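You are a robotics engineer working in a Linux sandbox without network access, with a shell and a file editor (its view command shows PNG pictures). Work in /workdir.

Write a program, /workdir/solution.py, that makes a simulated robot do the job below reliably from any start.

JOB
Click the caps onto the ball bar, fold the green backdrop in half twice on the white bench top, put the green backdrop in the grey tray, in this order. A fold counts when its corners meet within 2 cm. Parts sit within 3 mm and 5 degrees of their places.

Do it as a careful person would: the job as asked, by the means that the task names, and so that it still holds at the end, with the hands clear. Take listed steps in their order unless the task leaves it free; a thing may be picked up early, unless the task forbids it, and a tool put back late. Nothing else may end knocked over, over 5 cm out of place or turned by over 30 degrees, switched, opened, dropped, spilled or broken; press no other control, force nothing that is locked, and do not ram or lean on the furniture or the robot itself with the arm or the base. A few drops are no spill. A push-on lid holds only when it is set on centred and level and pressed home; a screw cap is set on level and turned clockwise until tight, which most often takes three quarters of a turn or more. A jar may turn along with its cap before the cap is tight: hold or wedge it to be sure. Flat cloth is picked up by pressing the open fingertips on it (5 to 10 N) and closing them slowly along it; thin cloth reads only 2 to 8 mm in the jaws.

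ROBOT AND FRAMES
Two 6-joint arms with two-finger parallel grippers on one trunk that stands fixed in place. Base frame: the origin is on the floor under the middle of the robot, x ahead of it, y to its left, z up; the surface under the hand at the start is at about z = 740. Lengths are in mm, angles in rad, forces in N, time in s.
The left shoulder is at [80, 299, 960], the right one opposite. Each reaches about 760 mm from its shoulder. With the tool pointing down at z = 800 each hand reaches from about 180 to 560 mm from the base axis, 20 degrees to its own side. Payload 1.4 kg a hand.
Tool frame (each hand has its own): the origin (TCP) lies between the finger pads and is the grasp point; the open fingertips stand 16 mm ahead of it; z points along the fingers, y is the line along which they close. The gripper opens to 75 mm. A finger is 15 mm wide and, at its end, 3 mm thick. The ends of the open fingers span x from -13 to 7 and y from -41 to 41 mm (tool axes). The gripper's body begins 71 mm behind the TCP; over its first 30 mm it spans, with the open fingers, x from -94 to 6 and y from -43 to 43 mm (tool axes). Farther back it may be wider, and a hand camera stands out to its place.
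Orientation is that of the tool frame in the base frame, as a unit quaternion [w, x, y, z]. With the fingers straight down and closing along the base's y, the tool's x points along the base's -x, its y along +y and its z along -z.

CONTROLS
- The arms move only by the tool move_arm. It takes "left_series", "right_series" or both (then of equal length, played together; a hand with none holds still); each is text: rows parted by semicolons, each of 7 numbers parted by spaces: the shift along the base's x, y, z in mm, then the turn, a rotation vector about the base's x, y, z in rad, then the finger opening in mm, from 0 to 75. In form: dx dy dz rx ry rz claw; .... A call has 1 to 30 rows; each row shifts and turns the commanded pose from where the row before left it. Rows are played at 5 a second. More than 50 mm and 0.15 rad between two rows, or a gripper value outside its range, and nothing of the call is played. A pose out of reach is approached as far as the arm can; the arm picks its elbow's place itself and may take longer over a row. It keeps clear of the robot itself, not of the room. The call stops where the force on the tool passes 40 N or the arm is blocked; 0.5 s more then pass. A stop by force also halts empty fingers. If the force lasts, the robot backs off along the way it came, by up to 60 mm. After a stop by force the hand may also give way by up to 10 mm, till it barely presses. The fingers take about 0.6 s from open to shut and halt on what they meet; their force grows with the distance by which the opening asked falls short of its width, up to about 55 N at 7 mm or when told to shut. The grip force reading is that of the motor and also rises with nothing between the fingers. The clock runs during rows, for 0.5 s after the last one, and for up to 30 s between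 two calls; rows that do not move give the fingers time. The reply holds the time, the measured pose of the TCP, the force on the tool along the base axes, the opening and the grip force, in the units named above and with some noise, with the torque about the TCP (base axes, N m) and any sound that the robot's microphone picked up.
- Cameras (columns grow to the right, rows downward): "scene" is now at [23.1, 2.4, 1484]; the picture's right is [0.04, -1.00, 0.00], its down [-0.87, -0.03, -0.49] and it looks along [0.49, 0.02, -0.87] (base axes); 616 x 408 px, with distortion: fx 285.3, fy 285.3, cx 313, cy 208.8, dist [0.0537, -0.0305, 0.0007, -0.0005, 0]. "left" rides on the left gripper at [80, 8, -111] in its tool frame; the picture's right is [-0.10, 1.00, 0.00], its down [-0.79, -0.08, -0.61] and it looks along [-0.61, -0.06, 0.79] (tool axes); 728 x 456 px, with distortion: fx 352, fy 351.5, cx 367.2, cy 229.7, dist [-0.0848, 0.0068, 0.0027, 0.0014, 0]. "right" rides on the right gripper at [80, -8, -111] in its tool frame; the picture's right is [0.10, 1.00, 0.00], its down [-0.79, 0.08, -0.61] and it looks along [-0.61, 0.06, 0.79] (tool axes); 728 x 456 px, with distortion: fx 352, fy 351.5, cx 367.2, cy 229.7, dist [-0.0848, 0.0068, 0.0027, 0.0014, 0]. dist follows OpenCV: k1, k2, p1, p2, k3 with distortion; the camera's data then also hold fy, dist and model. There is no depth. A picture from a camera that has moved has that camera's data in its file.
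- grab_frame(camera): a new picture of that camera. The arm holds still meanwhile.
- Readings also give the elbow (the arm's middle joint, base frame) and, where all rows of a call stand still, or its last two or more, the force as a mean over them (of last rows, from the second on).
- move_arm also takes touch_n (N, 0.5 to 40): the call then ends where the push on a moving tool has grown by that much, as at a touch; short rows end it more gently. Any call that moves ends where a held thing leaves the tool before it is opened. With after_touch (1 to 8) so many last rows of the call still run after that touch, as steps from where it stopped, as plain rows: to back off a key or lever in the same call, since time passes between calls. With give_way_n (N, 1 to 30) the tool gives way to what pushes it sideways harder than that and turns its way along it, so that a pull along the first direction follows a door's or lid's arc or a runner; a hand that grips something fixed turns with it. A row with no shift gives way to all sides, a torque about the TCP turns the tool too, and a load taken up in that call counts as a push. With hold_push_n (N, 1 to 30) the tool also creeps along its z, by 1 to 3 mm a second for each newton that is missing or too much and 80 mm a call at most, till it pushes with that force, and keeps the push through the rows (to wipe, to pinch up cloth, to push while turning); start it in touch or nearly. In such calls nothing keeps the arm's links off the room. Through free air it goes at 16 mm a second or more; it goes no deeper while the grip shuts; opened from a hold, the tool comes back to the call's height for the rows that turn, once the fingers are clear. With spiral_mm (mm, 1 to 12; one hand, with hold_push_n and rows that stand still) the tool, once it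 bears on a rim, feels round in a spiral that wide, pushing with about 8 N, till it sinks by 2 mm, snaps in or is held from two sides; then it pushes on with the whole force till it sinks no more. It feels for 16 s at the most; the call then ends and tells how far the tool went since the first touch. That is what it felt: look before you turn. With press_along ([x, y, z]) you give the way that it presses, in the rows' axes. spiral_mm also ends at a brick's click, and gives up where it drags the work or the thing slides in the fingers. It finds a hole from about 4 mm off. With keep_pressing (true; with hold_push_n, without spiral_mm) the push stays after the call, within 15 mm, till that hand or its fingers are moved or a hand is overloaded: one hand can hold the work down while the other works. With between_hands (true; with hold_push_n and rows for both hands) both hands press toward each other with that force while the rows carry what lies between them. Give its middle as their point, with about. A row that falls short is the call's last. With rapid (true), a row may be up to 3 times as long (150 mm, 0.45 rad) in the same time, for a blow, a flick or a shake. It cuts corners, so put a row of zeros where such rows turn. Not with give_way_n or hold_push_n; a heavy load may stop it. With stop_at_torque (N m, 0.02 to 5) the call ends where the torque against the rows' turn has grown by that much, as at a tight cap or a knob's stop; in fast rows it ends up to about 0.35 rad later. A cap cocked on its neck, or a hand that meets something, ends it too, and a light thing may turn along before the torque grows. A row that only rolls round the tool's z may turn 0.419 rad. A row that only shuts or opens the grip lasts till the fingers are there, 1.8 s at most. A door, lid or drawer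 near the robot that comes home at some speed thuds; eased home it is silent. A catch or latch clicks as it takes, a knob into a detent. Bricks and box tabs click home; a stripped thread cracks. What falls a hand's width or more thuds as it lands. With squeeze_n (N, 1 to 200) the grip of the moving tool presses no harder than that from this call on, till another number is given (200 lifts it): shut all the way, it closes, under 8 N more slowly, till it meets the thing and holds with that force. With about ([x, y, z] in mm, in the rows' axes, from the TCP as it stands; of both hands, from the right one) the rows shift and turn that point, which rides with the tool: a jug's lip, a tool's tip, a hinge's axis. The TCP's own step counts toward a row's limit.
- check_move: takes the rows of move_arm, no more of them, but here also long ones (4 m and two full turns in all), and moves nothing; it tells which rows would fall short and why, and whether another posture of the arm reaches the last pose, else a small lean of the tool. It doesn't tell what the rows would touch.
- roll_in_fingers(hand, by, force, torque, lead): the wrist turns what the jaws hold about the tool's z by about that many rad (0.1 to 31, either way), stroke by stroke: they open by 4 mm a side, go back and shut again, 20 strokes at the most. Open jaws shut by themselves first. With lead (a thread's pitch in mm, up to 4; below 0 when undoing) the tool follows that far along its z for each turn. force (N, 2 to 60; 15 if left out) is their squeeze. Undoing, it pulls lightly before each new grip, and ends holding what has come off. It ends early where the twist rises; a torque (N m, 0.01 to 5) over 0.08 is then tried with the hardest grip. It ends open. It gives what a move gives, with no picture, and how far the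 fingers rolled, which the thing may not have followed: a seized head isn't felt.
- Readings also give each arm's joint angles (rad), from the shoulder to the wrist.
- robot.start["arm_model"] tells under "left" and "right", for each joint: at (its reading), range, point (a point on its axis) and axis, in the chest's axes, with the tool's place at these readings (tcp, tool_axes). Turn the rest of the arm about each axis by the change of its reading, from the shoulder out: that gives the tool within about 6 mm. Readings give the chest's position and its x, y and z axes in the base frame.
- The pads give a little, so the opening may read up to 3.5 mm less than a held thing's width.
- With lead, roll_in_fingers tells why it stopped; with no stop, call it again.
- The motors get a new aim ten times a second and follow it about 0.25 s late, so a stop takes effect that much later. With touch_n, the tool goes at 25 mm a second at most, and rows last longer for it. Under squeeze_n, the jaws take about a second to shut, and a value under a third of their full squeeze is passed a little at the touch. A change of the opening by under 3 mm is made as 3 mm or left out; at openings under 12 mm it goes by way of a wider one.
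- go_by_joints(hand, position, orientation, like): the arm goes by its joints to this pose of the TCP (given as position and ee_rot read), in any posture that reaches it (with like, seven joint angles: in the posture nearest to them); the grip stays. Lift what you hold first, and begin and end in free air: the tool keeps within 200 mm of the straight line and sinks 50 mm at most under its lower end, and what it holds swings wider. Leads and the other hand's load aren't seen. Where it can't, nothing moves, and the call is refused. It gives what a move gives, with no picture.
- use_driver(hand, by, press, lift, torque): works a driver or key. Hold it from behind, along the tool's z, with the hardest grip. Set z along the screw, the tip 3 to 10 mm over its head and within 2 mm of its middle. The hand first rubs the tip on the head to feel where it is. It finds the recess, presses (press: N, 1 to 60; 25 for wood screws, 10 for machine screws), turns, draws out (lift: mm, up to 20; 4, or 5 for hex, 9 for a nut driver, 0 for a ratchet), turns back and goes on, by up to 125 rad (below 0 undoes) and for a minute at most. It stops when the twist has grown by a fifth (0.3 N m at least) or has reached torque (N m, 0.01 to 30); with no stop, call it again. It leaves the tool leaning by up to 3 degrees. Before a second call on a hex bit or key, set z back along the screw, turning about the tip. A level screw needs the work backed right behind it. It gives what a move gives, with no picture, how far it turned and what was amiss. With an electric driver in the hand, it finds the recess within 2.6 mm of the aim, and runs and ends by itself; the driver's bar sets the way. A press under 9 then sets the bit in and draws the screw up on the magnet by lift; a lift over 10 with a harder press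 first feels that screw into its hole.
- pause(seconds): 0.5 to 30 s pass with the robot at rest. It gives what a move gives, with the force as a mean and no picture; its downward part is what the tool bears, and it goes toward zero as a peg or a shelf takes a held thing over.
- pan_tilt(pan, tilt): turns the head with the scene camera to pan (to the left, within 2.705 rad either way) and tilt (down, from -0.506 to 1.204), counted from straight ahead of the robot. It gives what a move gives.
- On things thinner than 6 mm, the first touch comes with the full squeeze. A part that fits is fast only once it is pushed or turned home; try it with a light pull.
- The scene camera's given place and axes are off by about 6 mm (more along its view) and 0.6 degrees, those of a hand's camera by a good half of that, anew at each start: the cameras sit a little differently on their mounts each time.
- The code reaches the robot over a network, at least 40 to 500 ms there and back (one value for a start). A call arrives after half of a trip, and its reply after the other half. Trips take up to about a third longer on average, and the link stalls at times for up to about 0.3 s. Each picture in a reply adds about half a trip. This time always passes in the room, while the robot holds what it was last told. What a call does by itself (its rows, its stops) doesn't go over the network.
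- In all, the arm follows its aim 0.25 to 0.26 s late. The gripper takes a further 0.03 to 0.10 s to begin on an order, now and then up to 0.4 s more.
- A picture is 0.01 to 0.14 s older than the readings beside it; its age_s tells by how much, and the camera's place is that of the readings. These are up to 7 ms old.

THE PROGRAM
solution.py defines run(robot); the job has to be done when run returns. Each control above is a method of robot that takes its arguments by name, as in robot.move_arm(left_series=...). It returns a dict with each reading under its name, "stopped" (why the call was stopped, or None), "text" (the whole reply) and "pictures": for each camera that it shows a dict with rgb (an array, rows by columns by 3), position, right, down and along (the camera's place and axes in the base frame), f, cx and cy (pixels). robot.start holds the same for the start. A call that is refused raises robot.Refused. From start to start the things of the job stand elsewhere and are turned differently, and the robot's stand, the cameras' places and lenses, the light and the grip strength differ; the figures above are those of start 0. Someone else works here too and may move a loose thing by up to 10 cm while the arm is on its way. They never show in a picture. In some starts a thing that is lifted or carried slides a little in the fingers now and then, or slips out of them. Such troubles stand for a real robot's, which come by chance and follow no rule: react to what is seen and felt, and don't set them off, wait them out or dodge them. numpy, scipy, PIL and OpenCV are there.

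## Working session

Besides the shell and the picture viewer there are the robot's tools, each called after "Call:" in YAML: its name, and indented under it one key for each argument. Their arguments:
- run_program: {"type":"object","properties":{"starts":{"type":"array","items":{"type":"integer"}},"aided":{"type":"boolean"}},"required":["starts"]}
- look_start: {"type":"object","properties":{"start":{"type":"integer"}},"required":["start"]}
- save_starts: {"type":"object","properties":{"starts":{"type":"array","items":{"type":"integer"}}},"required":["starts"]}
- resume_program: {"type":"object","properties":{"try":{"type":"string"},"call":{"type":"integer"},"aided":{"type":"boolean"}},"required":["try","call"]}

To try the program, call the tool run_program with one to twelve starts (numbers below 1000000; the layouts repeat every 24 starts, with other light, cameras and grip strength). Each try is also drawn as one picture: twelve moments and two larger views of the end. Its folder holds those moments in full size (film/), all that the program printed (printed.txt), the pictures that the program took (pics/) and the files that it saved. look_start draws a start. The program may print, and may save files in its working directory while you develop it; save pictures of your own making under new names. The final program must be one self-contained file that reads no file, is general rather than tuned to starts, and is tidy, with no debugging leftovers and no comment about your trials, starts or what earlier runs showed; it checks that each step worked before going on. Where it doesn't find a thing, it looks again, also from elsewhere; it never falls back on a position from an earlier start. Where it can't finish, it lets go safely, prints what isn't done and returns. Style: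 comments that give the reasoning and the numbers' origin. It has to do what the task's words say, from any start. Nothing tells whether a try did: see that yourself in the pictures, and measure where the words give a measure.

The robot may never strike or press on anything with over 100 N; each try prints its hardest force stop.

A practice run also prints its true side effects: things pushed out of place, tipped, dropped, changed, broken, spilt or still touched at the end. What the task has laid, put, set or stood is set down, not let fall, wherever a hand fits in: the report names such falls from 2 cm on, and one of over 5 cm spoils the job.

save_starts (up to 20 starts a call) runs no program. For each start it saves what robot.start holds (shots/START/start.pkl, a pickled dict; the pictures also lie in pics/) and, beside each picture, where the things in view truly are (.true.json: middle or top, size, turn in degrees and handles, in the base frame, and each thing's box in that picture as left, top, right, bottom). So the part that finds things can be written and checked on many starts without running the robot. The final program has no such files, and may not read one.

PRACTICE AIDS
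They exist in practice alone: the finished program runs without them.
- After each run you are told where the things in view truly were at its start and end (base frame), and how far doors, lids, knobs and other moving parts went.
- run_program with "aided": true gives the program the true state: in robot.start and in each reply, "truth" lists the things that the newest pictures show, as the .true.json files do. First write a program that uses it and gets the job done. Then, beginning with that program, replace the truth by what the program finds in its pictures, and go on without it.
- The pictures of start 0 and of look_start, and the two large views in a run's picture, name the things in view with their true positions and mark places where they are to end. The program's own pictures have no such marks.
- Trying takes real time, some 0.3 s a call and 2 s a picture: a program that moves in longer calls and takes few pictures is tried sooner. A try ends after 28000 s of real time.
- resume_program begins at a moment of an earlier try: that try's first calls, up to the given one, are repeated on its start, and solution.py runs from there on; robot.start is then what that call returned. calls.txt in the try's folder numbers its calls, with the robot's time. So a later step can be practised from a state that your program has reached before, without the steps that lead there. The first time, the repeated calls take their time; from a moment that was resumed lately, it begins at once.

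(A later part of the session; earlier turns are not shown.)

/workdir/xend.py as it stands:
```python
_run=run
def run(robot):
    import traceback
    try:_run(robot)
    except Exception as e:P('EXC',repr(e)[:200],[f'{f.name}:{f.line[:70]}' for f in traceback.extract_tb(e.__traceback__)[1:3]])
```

```bash
cd /workdir; for s in 25 27 33 40 42; do echo == $s; grep -hE "slung|  T[a-z]+ " runs/202_start$s/log.txt | sed -E 's/\[[-0-9]+, [-0-9]+, ([0-9]+)\] \[\[/z\1 [[/; s/, /,/g; s/ top.*//' | cut -c1-100; done; grep -h middle runs/202_*/log.txt | awk '$4<295{print $4}' | sort -n | tr '\n' ' '; grep -B4 -A1 "stopped in" runs/202_start45/log.txt | cut -c1-200 | head
```

```text
== 25
  slung w7.0 z741 [[6,-9,9],[5,-3,6],[0,-3,2]] MAX 14
  Tup [5,5] z741 [[6,-10,6],[6,-3,5],[1,-4,2]] MAX 13
  Thang [5,5] z753 [[15,-5,23],[9,1,10],[1,-2,8]] MAX 27
  Ttouch [5,5] z745 [[12,-18,5],[8,-5,3],[0,-5,2]] MAX 22
  Tdown [5,5] z745 [[12,-19,9],[7,-5,7],[0,-5,3]] MAX 24
== 27
  slung w8.5 z741 [[4,-5,7],[4,1,4],[1,-3,2]] MAX 9
  Tup [5,5] z741 [[5,-7,5],[5,0,3],[1,-4,1]] MAX 9
  Thang [5,5] z748 [[8,-2,21],[4,3,7],[3,-1,10]] MAX 22
  Ttouch [5,5] z745 [[5,-13,5],[3,-1,3],[1,-6,1]] MAX 14
  Tdown [5,5] z745 [[5,-14,8],[2,-1,5],[1,-6,2]] MAX 16
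== 33
  slung w10.4 z741 [[-1,2,9],[0,11,3],[1,-3,2]] MAX 14
  Tup [5,5] z741 [[-1,0,7],[-1,10,3],[1,-3,2]] MAX 13
  Thang [5,5] z750 [[-4,2,15],[-4,4,1],[-1,1,6]] MAX 15
  Ttouch [5,5] z745 [[-1,-7,5],[-4,5,2],[-1,-3,2]] MAX 12
  Tdown [5,5] z745 [[-2,-8,10],[-5,4,4],[-1,-3,2]] MAX 13
== 40
  slung w4.8 z741 [[0,-4,10],[2,0,6],[-1,-2,2]] MAX 10
  Tup [5,5] z741 [[1,-10,6],[1,0,5],[-1,-3,2]] MAX 11
  Thang [5,5] z741 [[2,-10,33],[7,-3,23],[0,-2,17]] MAX 34
  Ttouch [5,5] z745 [[3,-32,5],[9,-21,4],[1,-16,2]] MAX 32
  Tdown [5,5] z745 [[7,-34,9],[10,-21,6],[2,-15,3]] MAX 35
== 42
  slung w6.2 z741 [[0,-15,8],[3,-8,5],[0,-2,2]] MAX 17
  Tup [5,9] z741 [[3,-19,5],[3,-8,3],[1,-3,2]] MAX 19
  Thang [11,11] z741 [[7,-13,33],[3,-7,18],[2,-3,9]] MAX 36
  Ttouch [9,5] z745 [[5,-30,6],[2,-16,3],[1,-8,2]] MAX 31
  Tdown [5,5] z745 [[4,-30,8],[2,-17,4],[1,-8,3]] MAX 31
269.6 269.8 269.9 270.2 270.5 270.7 270.8 270.9 270.9 271.2 271.2 271.2 271.2 271.3 271.4 272.0 272.0 272.4 272.7 272.8 273.0 273.7 274.3 274.4   tray scene [ 560.7 -280.5   11.9] (np.int64(74), np.int64(82), 82)
survey 311.8 2 [490.2  -8.6   9.6] [161.2 194.4] 0.94
  true0 [549, 88, 741] [[2, -3, 7], [1, 5, 4], [1, -5, 2]] MAX 10 top 760.0
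  sides right {1, 2, 3} [ -0.3   2.3   2.3 -16.2   9.  -13.9   1.9  -0.2] ['', '', '', [3, 6]]
  REPLY 324.1 ['stopped in row 3 (right hand): the force on the tool passed its limit at 40 N (the readings are from after the stop); the commanded pose is now the measured one']
STOPPED stopped in row 3 (right hand): the force on the tool passed its limit at 40 N (the readings are from after the stop); the commanded pose is now the measured one
  tray scene [ 560.7 -280.5   11.9] (np.int64(74), np.int64(82), 82)
```

View /workdir/v/a.png

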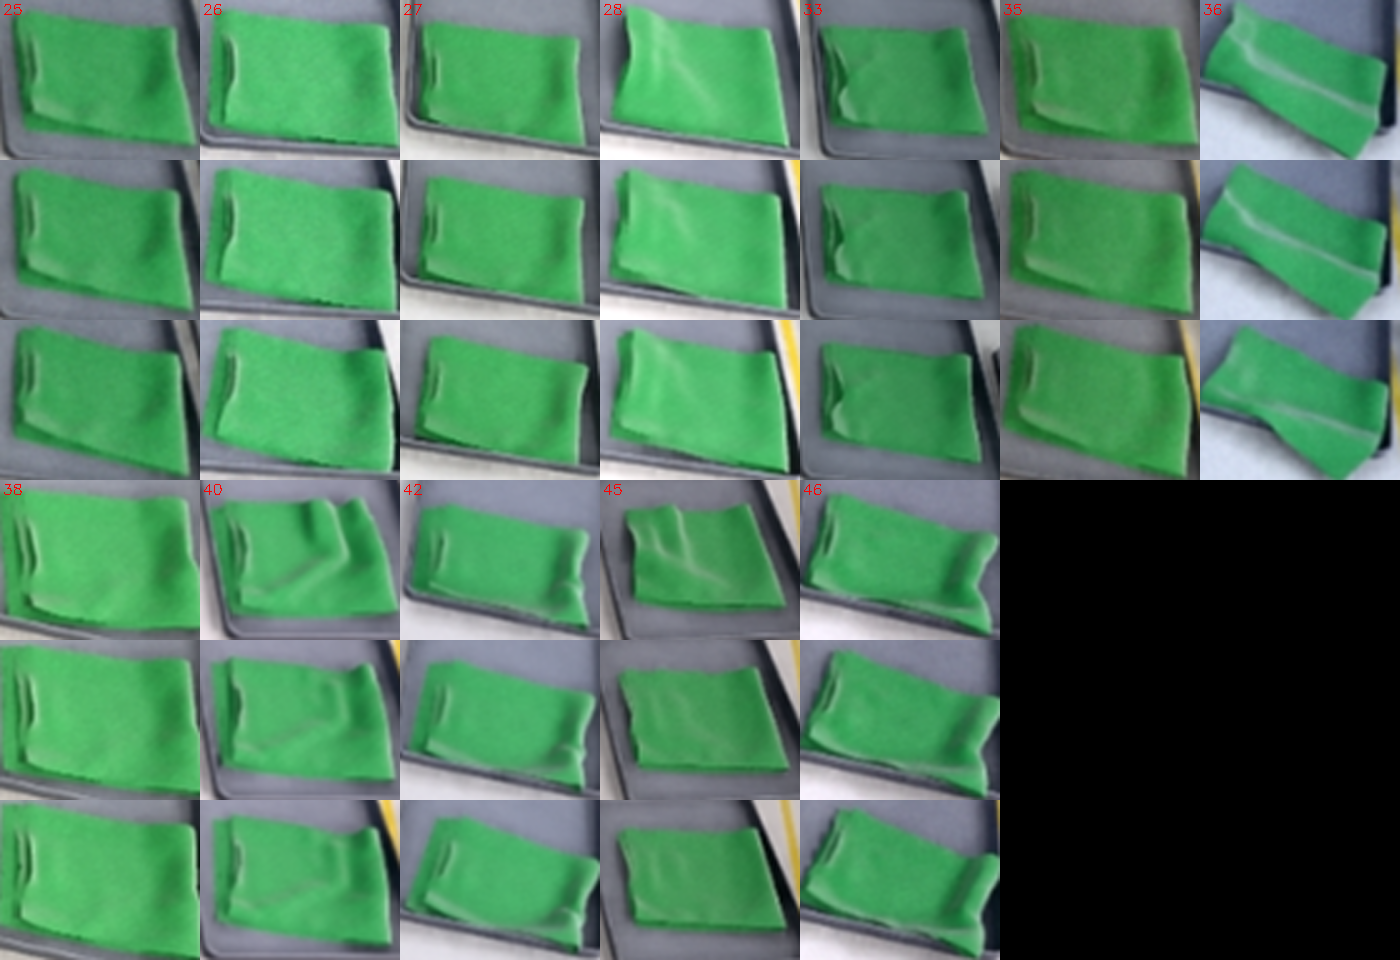

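```bash
cd /workdir && cat > t52.py <<'E'
import glob,re,sys,numpy as np
def cs(l):
    m=re.search(r'(\[\[.*\]\]) MAX',l);return np.array(eval(m[1])) if m else np.zeros((3,3),int)
f=lambda C:'%3d,%3d %3d,%3d'%tuple(C[:2,:2].ravel())
for d in sorted(sum([glob.glob(f'runs/{r}_*') for r in sys.argv[1:]],[])):
    L=[l.strip() for l in open(d+'/log.txt')];k=[i for i,l in enumerate(L) if l.startswith('turn ')]
    if not k:continue
    L2=L[k[-1]:];hk=[l for l in L if l.startswith('hooked')][-1];g=lambda p:[l for l in L2 if l.startswith(p)][0]
    try:print(d[5:].replace('start',''),*re.findall(r'L\d+ draw\d+| w[\d.]+',hk),*L2[0].split()[1:4],re.search(r'\[.*?\]',g('down'))[0].replace(' ',''),'|',' | '.join(f(cs(g(p))) for p in('down','true3','true2','true0')))
    except IndexError:pass
E
python3 t52.py 201 202
```

```text
201_1 L0 draw15  w2.9 x-11 y-233 rot3 [3,6,6,6] | -11,-67  -8,-66 |   0,-14  -1,  0 |   2,-13  -1,  2 |   1,-12  -1,  2
201_12 L0 draw42  w5.9 x-9 y-246 rot2 [3,6,7,9] | -18,-63 -12,-56 |   2, -2   2,  1 |   2, -3   3,  0 |   2, -3   2,  0
201_14 L4 draw38  w4.1 x-15 y-234 rot3 [7,10,10,10] | -12,-63 -19,-60 |  -2, -6  -8, 11 |  -1, -5  -6, 12 |  -5, -2  -6, 12
201_16 L0 draw40  w3.4 x-10 y-222 rot4 [3,6,7,7] |   2,-79  19,-68 |  24,-11  31,  2 |  25,-11  31,  0 |  23,-10  31,  1
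201_18 L12 draw49  w3.8 x-5 y-240 rot1 [15,18,18,22] | -14,-60  -9,-41 |  -7, -7  -4,  0 |  -5, -5  -4,  0 |  -6, -4  -4,  1
201_19 L0 draw13  w2.9 x-9 y-236 rot2 [3,6,6,6] | -12,-60 -12,-61 |  -2, -3  -3, 11 |   0, -1  -2, 11 |  -1,  1  -2, 12
201_20 L0 draw16  w2.9 x-16 y-231 rot4 [3,6,5,5] | -16,-70 -11,-67 |  -3, -6  -2,  8 |  -1, -6  -1,  8 |  -2, -5  -1,  9
201_21 L8 draw21  w3.0 x-21 y-235 rot5 [11,14,15,15] |   4,-63   9,-56 |  16,-10  24, 11 |  18, -8  25, 11 |  15, -7  26, 11
201_22 L0 draw15  w3.8 x7 y-236 rot1 [3,6,6,6] |  -3,-65   2,-55 |   3,-11   2, -2 |   3,-13   2, -2 |   3,-11   2, -2
201_3 L12 draw37  w4.0 x-5 y-238 rot2 [15,18,17,17] |  -5,-55   0,-32 |   4, -6   2,  3 |   5, -7   2,  4 |  -4, -2  -1,  7
201_8 L0 draw19  w5.7 x-5 y-231 rot4 [3,6,5,5] |  -9,-58  -3,-48 |  -7, -8  -3,  7 |  -3,  0  -1,  7 |  -6,  1  -2,  7
201_9 L0 draw59  w3.7 x-9 y-231 rot1 [5,6,6,6] | -10,-66 -22,-61 |  -2,-13 -14,  7 |   2, -8 -12,  9 |  -7,  3 -12,  9
202_25 L0 draw14  w4.3 x4 y-226 rot2 [3,6,6,6] |   0,-65   5,-57 |   6,-10   5, -4 |   7,-10   6, -4 |   6, -9   5, -4
202_26 L4 draw36  w4.2 x8 y-236 rot1 [7,10,10,10] |  -5,-68  -1,-61 |   1,-13   0, -5 |   1,-14   1, -6 |   1,-14   0, -6
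202_27 L8 draw49  w6.0 x5 y-242 rot1 [11,14,14,14] |  -6,-63  -1,-53 |   3, -6   4,  1 |   5, -5   4,  0 |   5, -6   5,  0
202_28 L0 draw24  w4.0 x0 y-231 rot3 [5,6,5,5] |  -1,-69   3,-62 |   7,-12   4, -5 |   7,-13   4, -5 |   6,-11   4, -4
202_33 L0 draw58  w3.0 x-3 y-226 rot2 [3,6,6,5] | -19,-59 -13,-62 | -10, -6  -2, 12 |  -4,  2   0, 11 |  -1,  2   0, 11
202_35 L0 draw15  w4.8 x-10 y-240 rot3 [5,6,6,5] |  -7,-66  -2,-57 |   1, -8   3, -2 |   2, -6   3, -3 |   2, -6   3, -2
202_36 L0 draw26  w4.4 x6 y-239 rot2 [3,6,7,7] | -11,-64  -6,-58 |   4, -9   6, -3 |   5, -9   5, -3 |   5, -9   5, -3
202_38 L4 draw39  w4.5 x1 y-238 rot3 [7,10,10,10] |  -5,-67  -1,-61 |   5,-10   4, -4 |   6,-12   5, -4 |   5,-10   4, -4
202_40 L0 draw43  w4.0 x0 y-244 rot-0 [3,7,8,8] | -25,-59 -20,-54 |  -1, -2   1,  0 |   0, -2   1,  0 |   0, -2   1,  0
202_42 L12 draw48  w5.7 x6 y-238 rot2 [15,18,18,20] | -18,-72 -12,-67 |  -3,-14   2, -8 |  -1,-13   2, -8 |   0,-13   3, -8
202_45 L4 draw24  w3.7 x-16 y-228 rot6 [11,9,7,7] |   9,-59  12,-49 |   2, -8   1,  5 |   3, -4   1,  4 |   2, -3   1,  5
202_46 L0 draw23  w3.2 x-8 y-230 rot2 [5,6,6,7] |  -8,-65  -3,-59 |   0, -7  -3, 10 |   2, -3  -3,  9 |   2, -3  -2,  9
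```

```bash
cd /workdir && ls && wc -l src/*.py && cat x87.py && cat xv.py && cat b.sh && cat build.py
```

```text
__pycache__
b.sh
build.py
cams.pkl
cl.sh
cm.py
cr.py
crop.py
dev.py
fing.pkl
fitcam.py
fiterr.py
fiterr0.py
fiterr2.py
fitfing.py
fitgeo.py
gc.py
k0.py
kin.py
l3.sh
lay.py
lg.sh
lib.py
mont.py
p2.sh
pc.sh
pics
pin.py
pk.sh
plan.py
rc.sh
rs.sh
runs
s2.sh
shots
show.sh
sn.sh
solution.py
src
src_bak_0330
src_bak_0545
src_bak_0710
src_bak_0845
src_bak_1215
start0
sum.py
sw.sh
t1.py
t10.py
t11.py
t12.py
t13.py
t14.py
t15.py
t16.py
t17.py
t18.py
t19.py
t2.py
t20.py
t21.py
t22.py
t23.py
t24.py
t25.py
t26.py
t27.py
t28.py
t29.py
t3.py
t30.py
t31.py
t32.py
t33.py
t34.py
t35.py
t36.py
t37.py
t38.py
t39.py
t4.py
t40.py
t41.py
t42.py
t43.py
t44.py
t45.py
t46.py
t47.py
t48.py
t49.py
t5.py
t50.py
t51.py
t52.py
t6.py
t7.py
t8.py
t9.py
tab.py
v
vis.py
x1.py
x10.py
x11.py
x12.py
x13.py
x14.py
x15.py
x16.py
x17.py
x18.py
x19.py
x2.py
x20.py
x21.py
x22.py
x23.py
x24.py
x25.py
x26.py
x27.py
x28.py
x29.py
x3.py
x30.py
x31.py
x32.py
x33.py
x34.py
x35.py
x36.py
x37.py
x38.py
x39.py
x4.py
x40.py
x41.py
x42.py
x43.py
x44.py
x45.py
x46.py
x47.py
x48.py
x49.py
x5.py
x50.py
x51.py
x52.py
x53.py
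x54.py
x55.py
x56.py
x57.py
x58.py
x59.py
x6.py
x60.py
x61.py
x62.py
x63.py
x64.py
x65.py
x66.py
x67.py
x7.py
x70.py
x71.py
x72.py
x73.py
x74.py
x75.py
x76.py
x77.py
x78.py
x79.py
x8.py
x80.py
x81.py
x82.py
x83.py
x84.py
x85.py
x86.py
x87.py
x9.py
xdev.py
xdev2.py
xend.py
xh.py
xv.py
   151 src/a_base.py
   714 src/b_vision.py
   120 src/b_zroom.py
   402 src/c_motion.py
   401 src/d_caps.py
   530 src/e_cloth.py
    24 src/f_main.py
  2342 total
MODE='A';POST=[(25,135,0),(25,78,0)]
OB,OT,OF,OI=55,4.7,14,60
HANG=[(135,168,0),(92,168,0),(88,150,0),(30,125,1),(-30,45,1),(-50,12,.5)];HSIDE=0
OWAY=[(0,205,0),(-108,200,0),(-104,170,0),(-40,140,0),(25,50,-10),(45,14,-10)]
def open_hook(c,lean):return Hook(c[3]+OI*unit(c[0]-c[3]),level(far_frame(c,3)[2]-np.pi/2),lean,OB,12,OT,12*DEG)
def leans_of(way):return [round(np.arcsin(p[1][0,2])/DEG) for p in way]
def stowC(rig,corners):
    room,h=rig.room,'right'
    leans=np.arange(0,42,3)*DEG;r=rate_poses(rig,h,[[open_hook(corners,l).pose(),open_hook(corners,l).pose(0)] for l in leans],OB+12);lean=leans[(np.minimum(r,3)-leans).argmax()]
    rig.travel(h,shifted(open_hook(corners,lean+5*DEG).pose(),80*UP),OB+12);corners=look_at_sides(rig,corners,20,{LEFT,FAR})
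    hook=open_hook(corners,lean);hook.set_down(rig,OF,2)
    pose=hook.shut(rig,OF);rig.look(h);meet(rig,f'  slung w{rig.arms[h].width} L{lean/DEG:.0f}')
    x,y,_=in_frame(room.tray,hook.pin);lane=x/2
    way=[least_lean(rig,lambda a:on_tips(from_frame(room.tray,[xx,along,CLOTH_Z+z]),tool_axes(room.tray[2],a,s*DEG)),l)
         for xx,along,z,s,l in [(x,y-3,25,0,lean),(x,y-100,150,0,lean),(x,y-150,205,0,5*DEG)]+[(lane,*w,5*DEG) for w in OWAY]]
    for a,b,tag in((0,5,'hang'),(5,9,'down')):
        carry(rig,{h:way[a:b]},12);rig.look(h);meet(rig,f'  T{tag} {leans_of(way[a:b])}')
    rig.grip({h:24},rows=1);left=level(room.tray[2]+np.pi/2)
    rig.line(h,*(shifted(way[-1],z*UP+y*left) for y,z in ((8,10),(24,25))),step=8);lift_off(rig,[h])
def stowB(rig,corners):
    room,h,opening=rig.room,'right',FOLD_BITE+FOLD_GAP
    rig.travel(h,shifted(fold_hook(room,corners).pose(),80*UP),opening);corners=look_at_sides(rig,corners,20,{RIGHT})
    hook=fold_hook(room,corners);hook.set_down(rig,14,2);hook.shut(rig,14);rig.look(h);meet(rig,f'  slung w{rig.arms[h].width}')
    x,y,_=in_frame(room.tray,hook.pin);lane=x/2
    way=[least_lean(rig,lambda a:on_tips(from_frame(room.tray,[lane+(x-lane)*np.clip((along-92)/max(y-92,1),0,1),along,CLOTH_Z+z]),tool_axes(room.tray[2],a,s*HSIDE*DEG)),FOLD_LEAN)
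         for along,z,s in [(y-3,20,0),(max(y-30,150),110,0)]+HANG]
    for a,b,tag in((0,2,'up'),(2,4,'hang'),(4,6,'touch'),(6,8,'down')):
        carry(rig,{h:way[a:b]},10 if a>3 else 15)
        if tag=='hang':rig.note(rig.robot.pause(seconds=1));rig.look('scene')
        rig.look(h);meet(rig,f'  T{tag} {leans_of(way[a:b])}')
    lift_off(rig,[h],26)
_stow=stow
def stow(rig,corners,least):
    {'A':lambda:_stow(rig,corners,1),'B':lambda:stowB(rig,corners),'C':lambda:stowC(rig,corners)}[MODE]()
    for s in (POST if MODE!='C' else STROKES[:2]):
        view,corners,fill=survey_cloth(rig);meet(rig,'  true0');corners=raised(corners,CLOTH_Z+4)
        stroke(rig,corners,*s)
    view,corners,fill=survey_cloth(rig);meet(rig,'  true0');P('  where',in_frame(rig.room.tray,corners)[:,:2].round().ravel(),in_tray(rig.room,view,corners));raise SystemExit
def run(robot):
    by_start(VAR)
    rig=Rig(robot);get_bearings(rig)
    try:fold_and_stow(rig,set())
    except SystemExit:pass
VAR=[((26,35,38,46),dict(MODE='A')),((27,33,42,40,25),dict(MODE='B')),((45,36,28),dict(MODE='C')),
((26,35,33,42,45,36),dict(PINCH_OPENING=34.))]
#!/bin/bash
cd /workdir; rm -f cnt; python3 build.py xdev2.py $@ xend.py
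import glob,sys,re
final='final' in sys.argv
s=''.join(open(f).read() for f in sorted(glob.glob('/workdir/src/[a-y]_*.py')))
if final:
    s=re.sub(r'(?ms)^[ ]*#DEV\{\n.*?#DEV\}\n','',s)
    s=''.join(l for l in s.splitlines(True) if '#DEV' not in l)
    open('/workdir/solution.py','w').write(s)
else:
    open('/workdir/lib.py','w').write(s)
    ex=[a for a in sys.argv[1:] if a.endswith('.py')]
    if ex or 'dev' in sys.argv: open('/workdir/solution.py','w').write(s+''.join('\n\n'+open(e).read() for e in ex))
```

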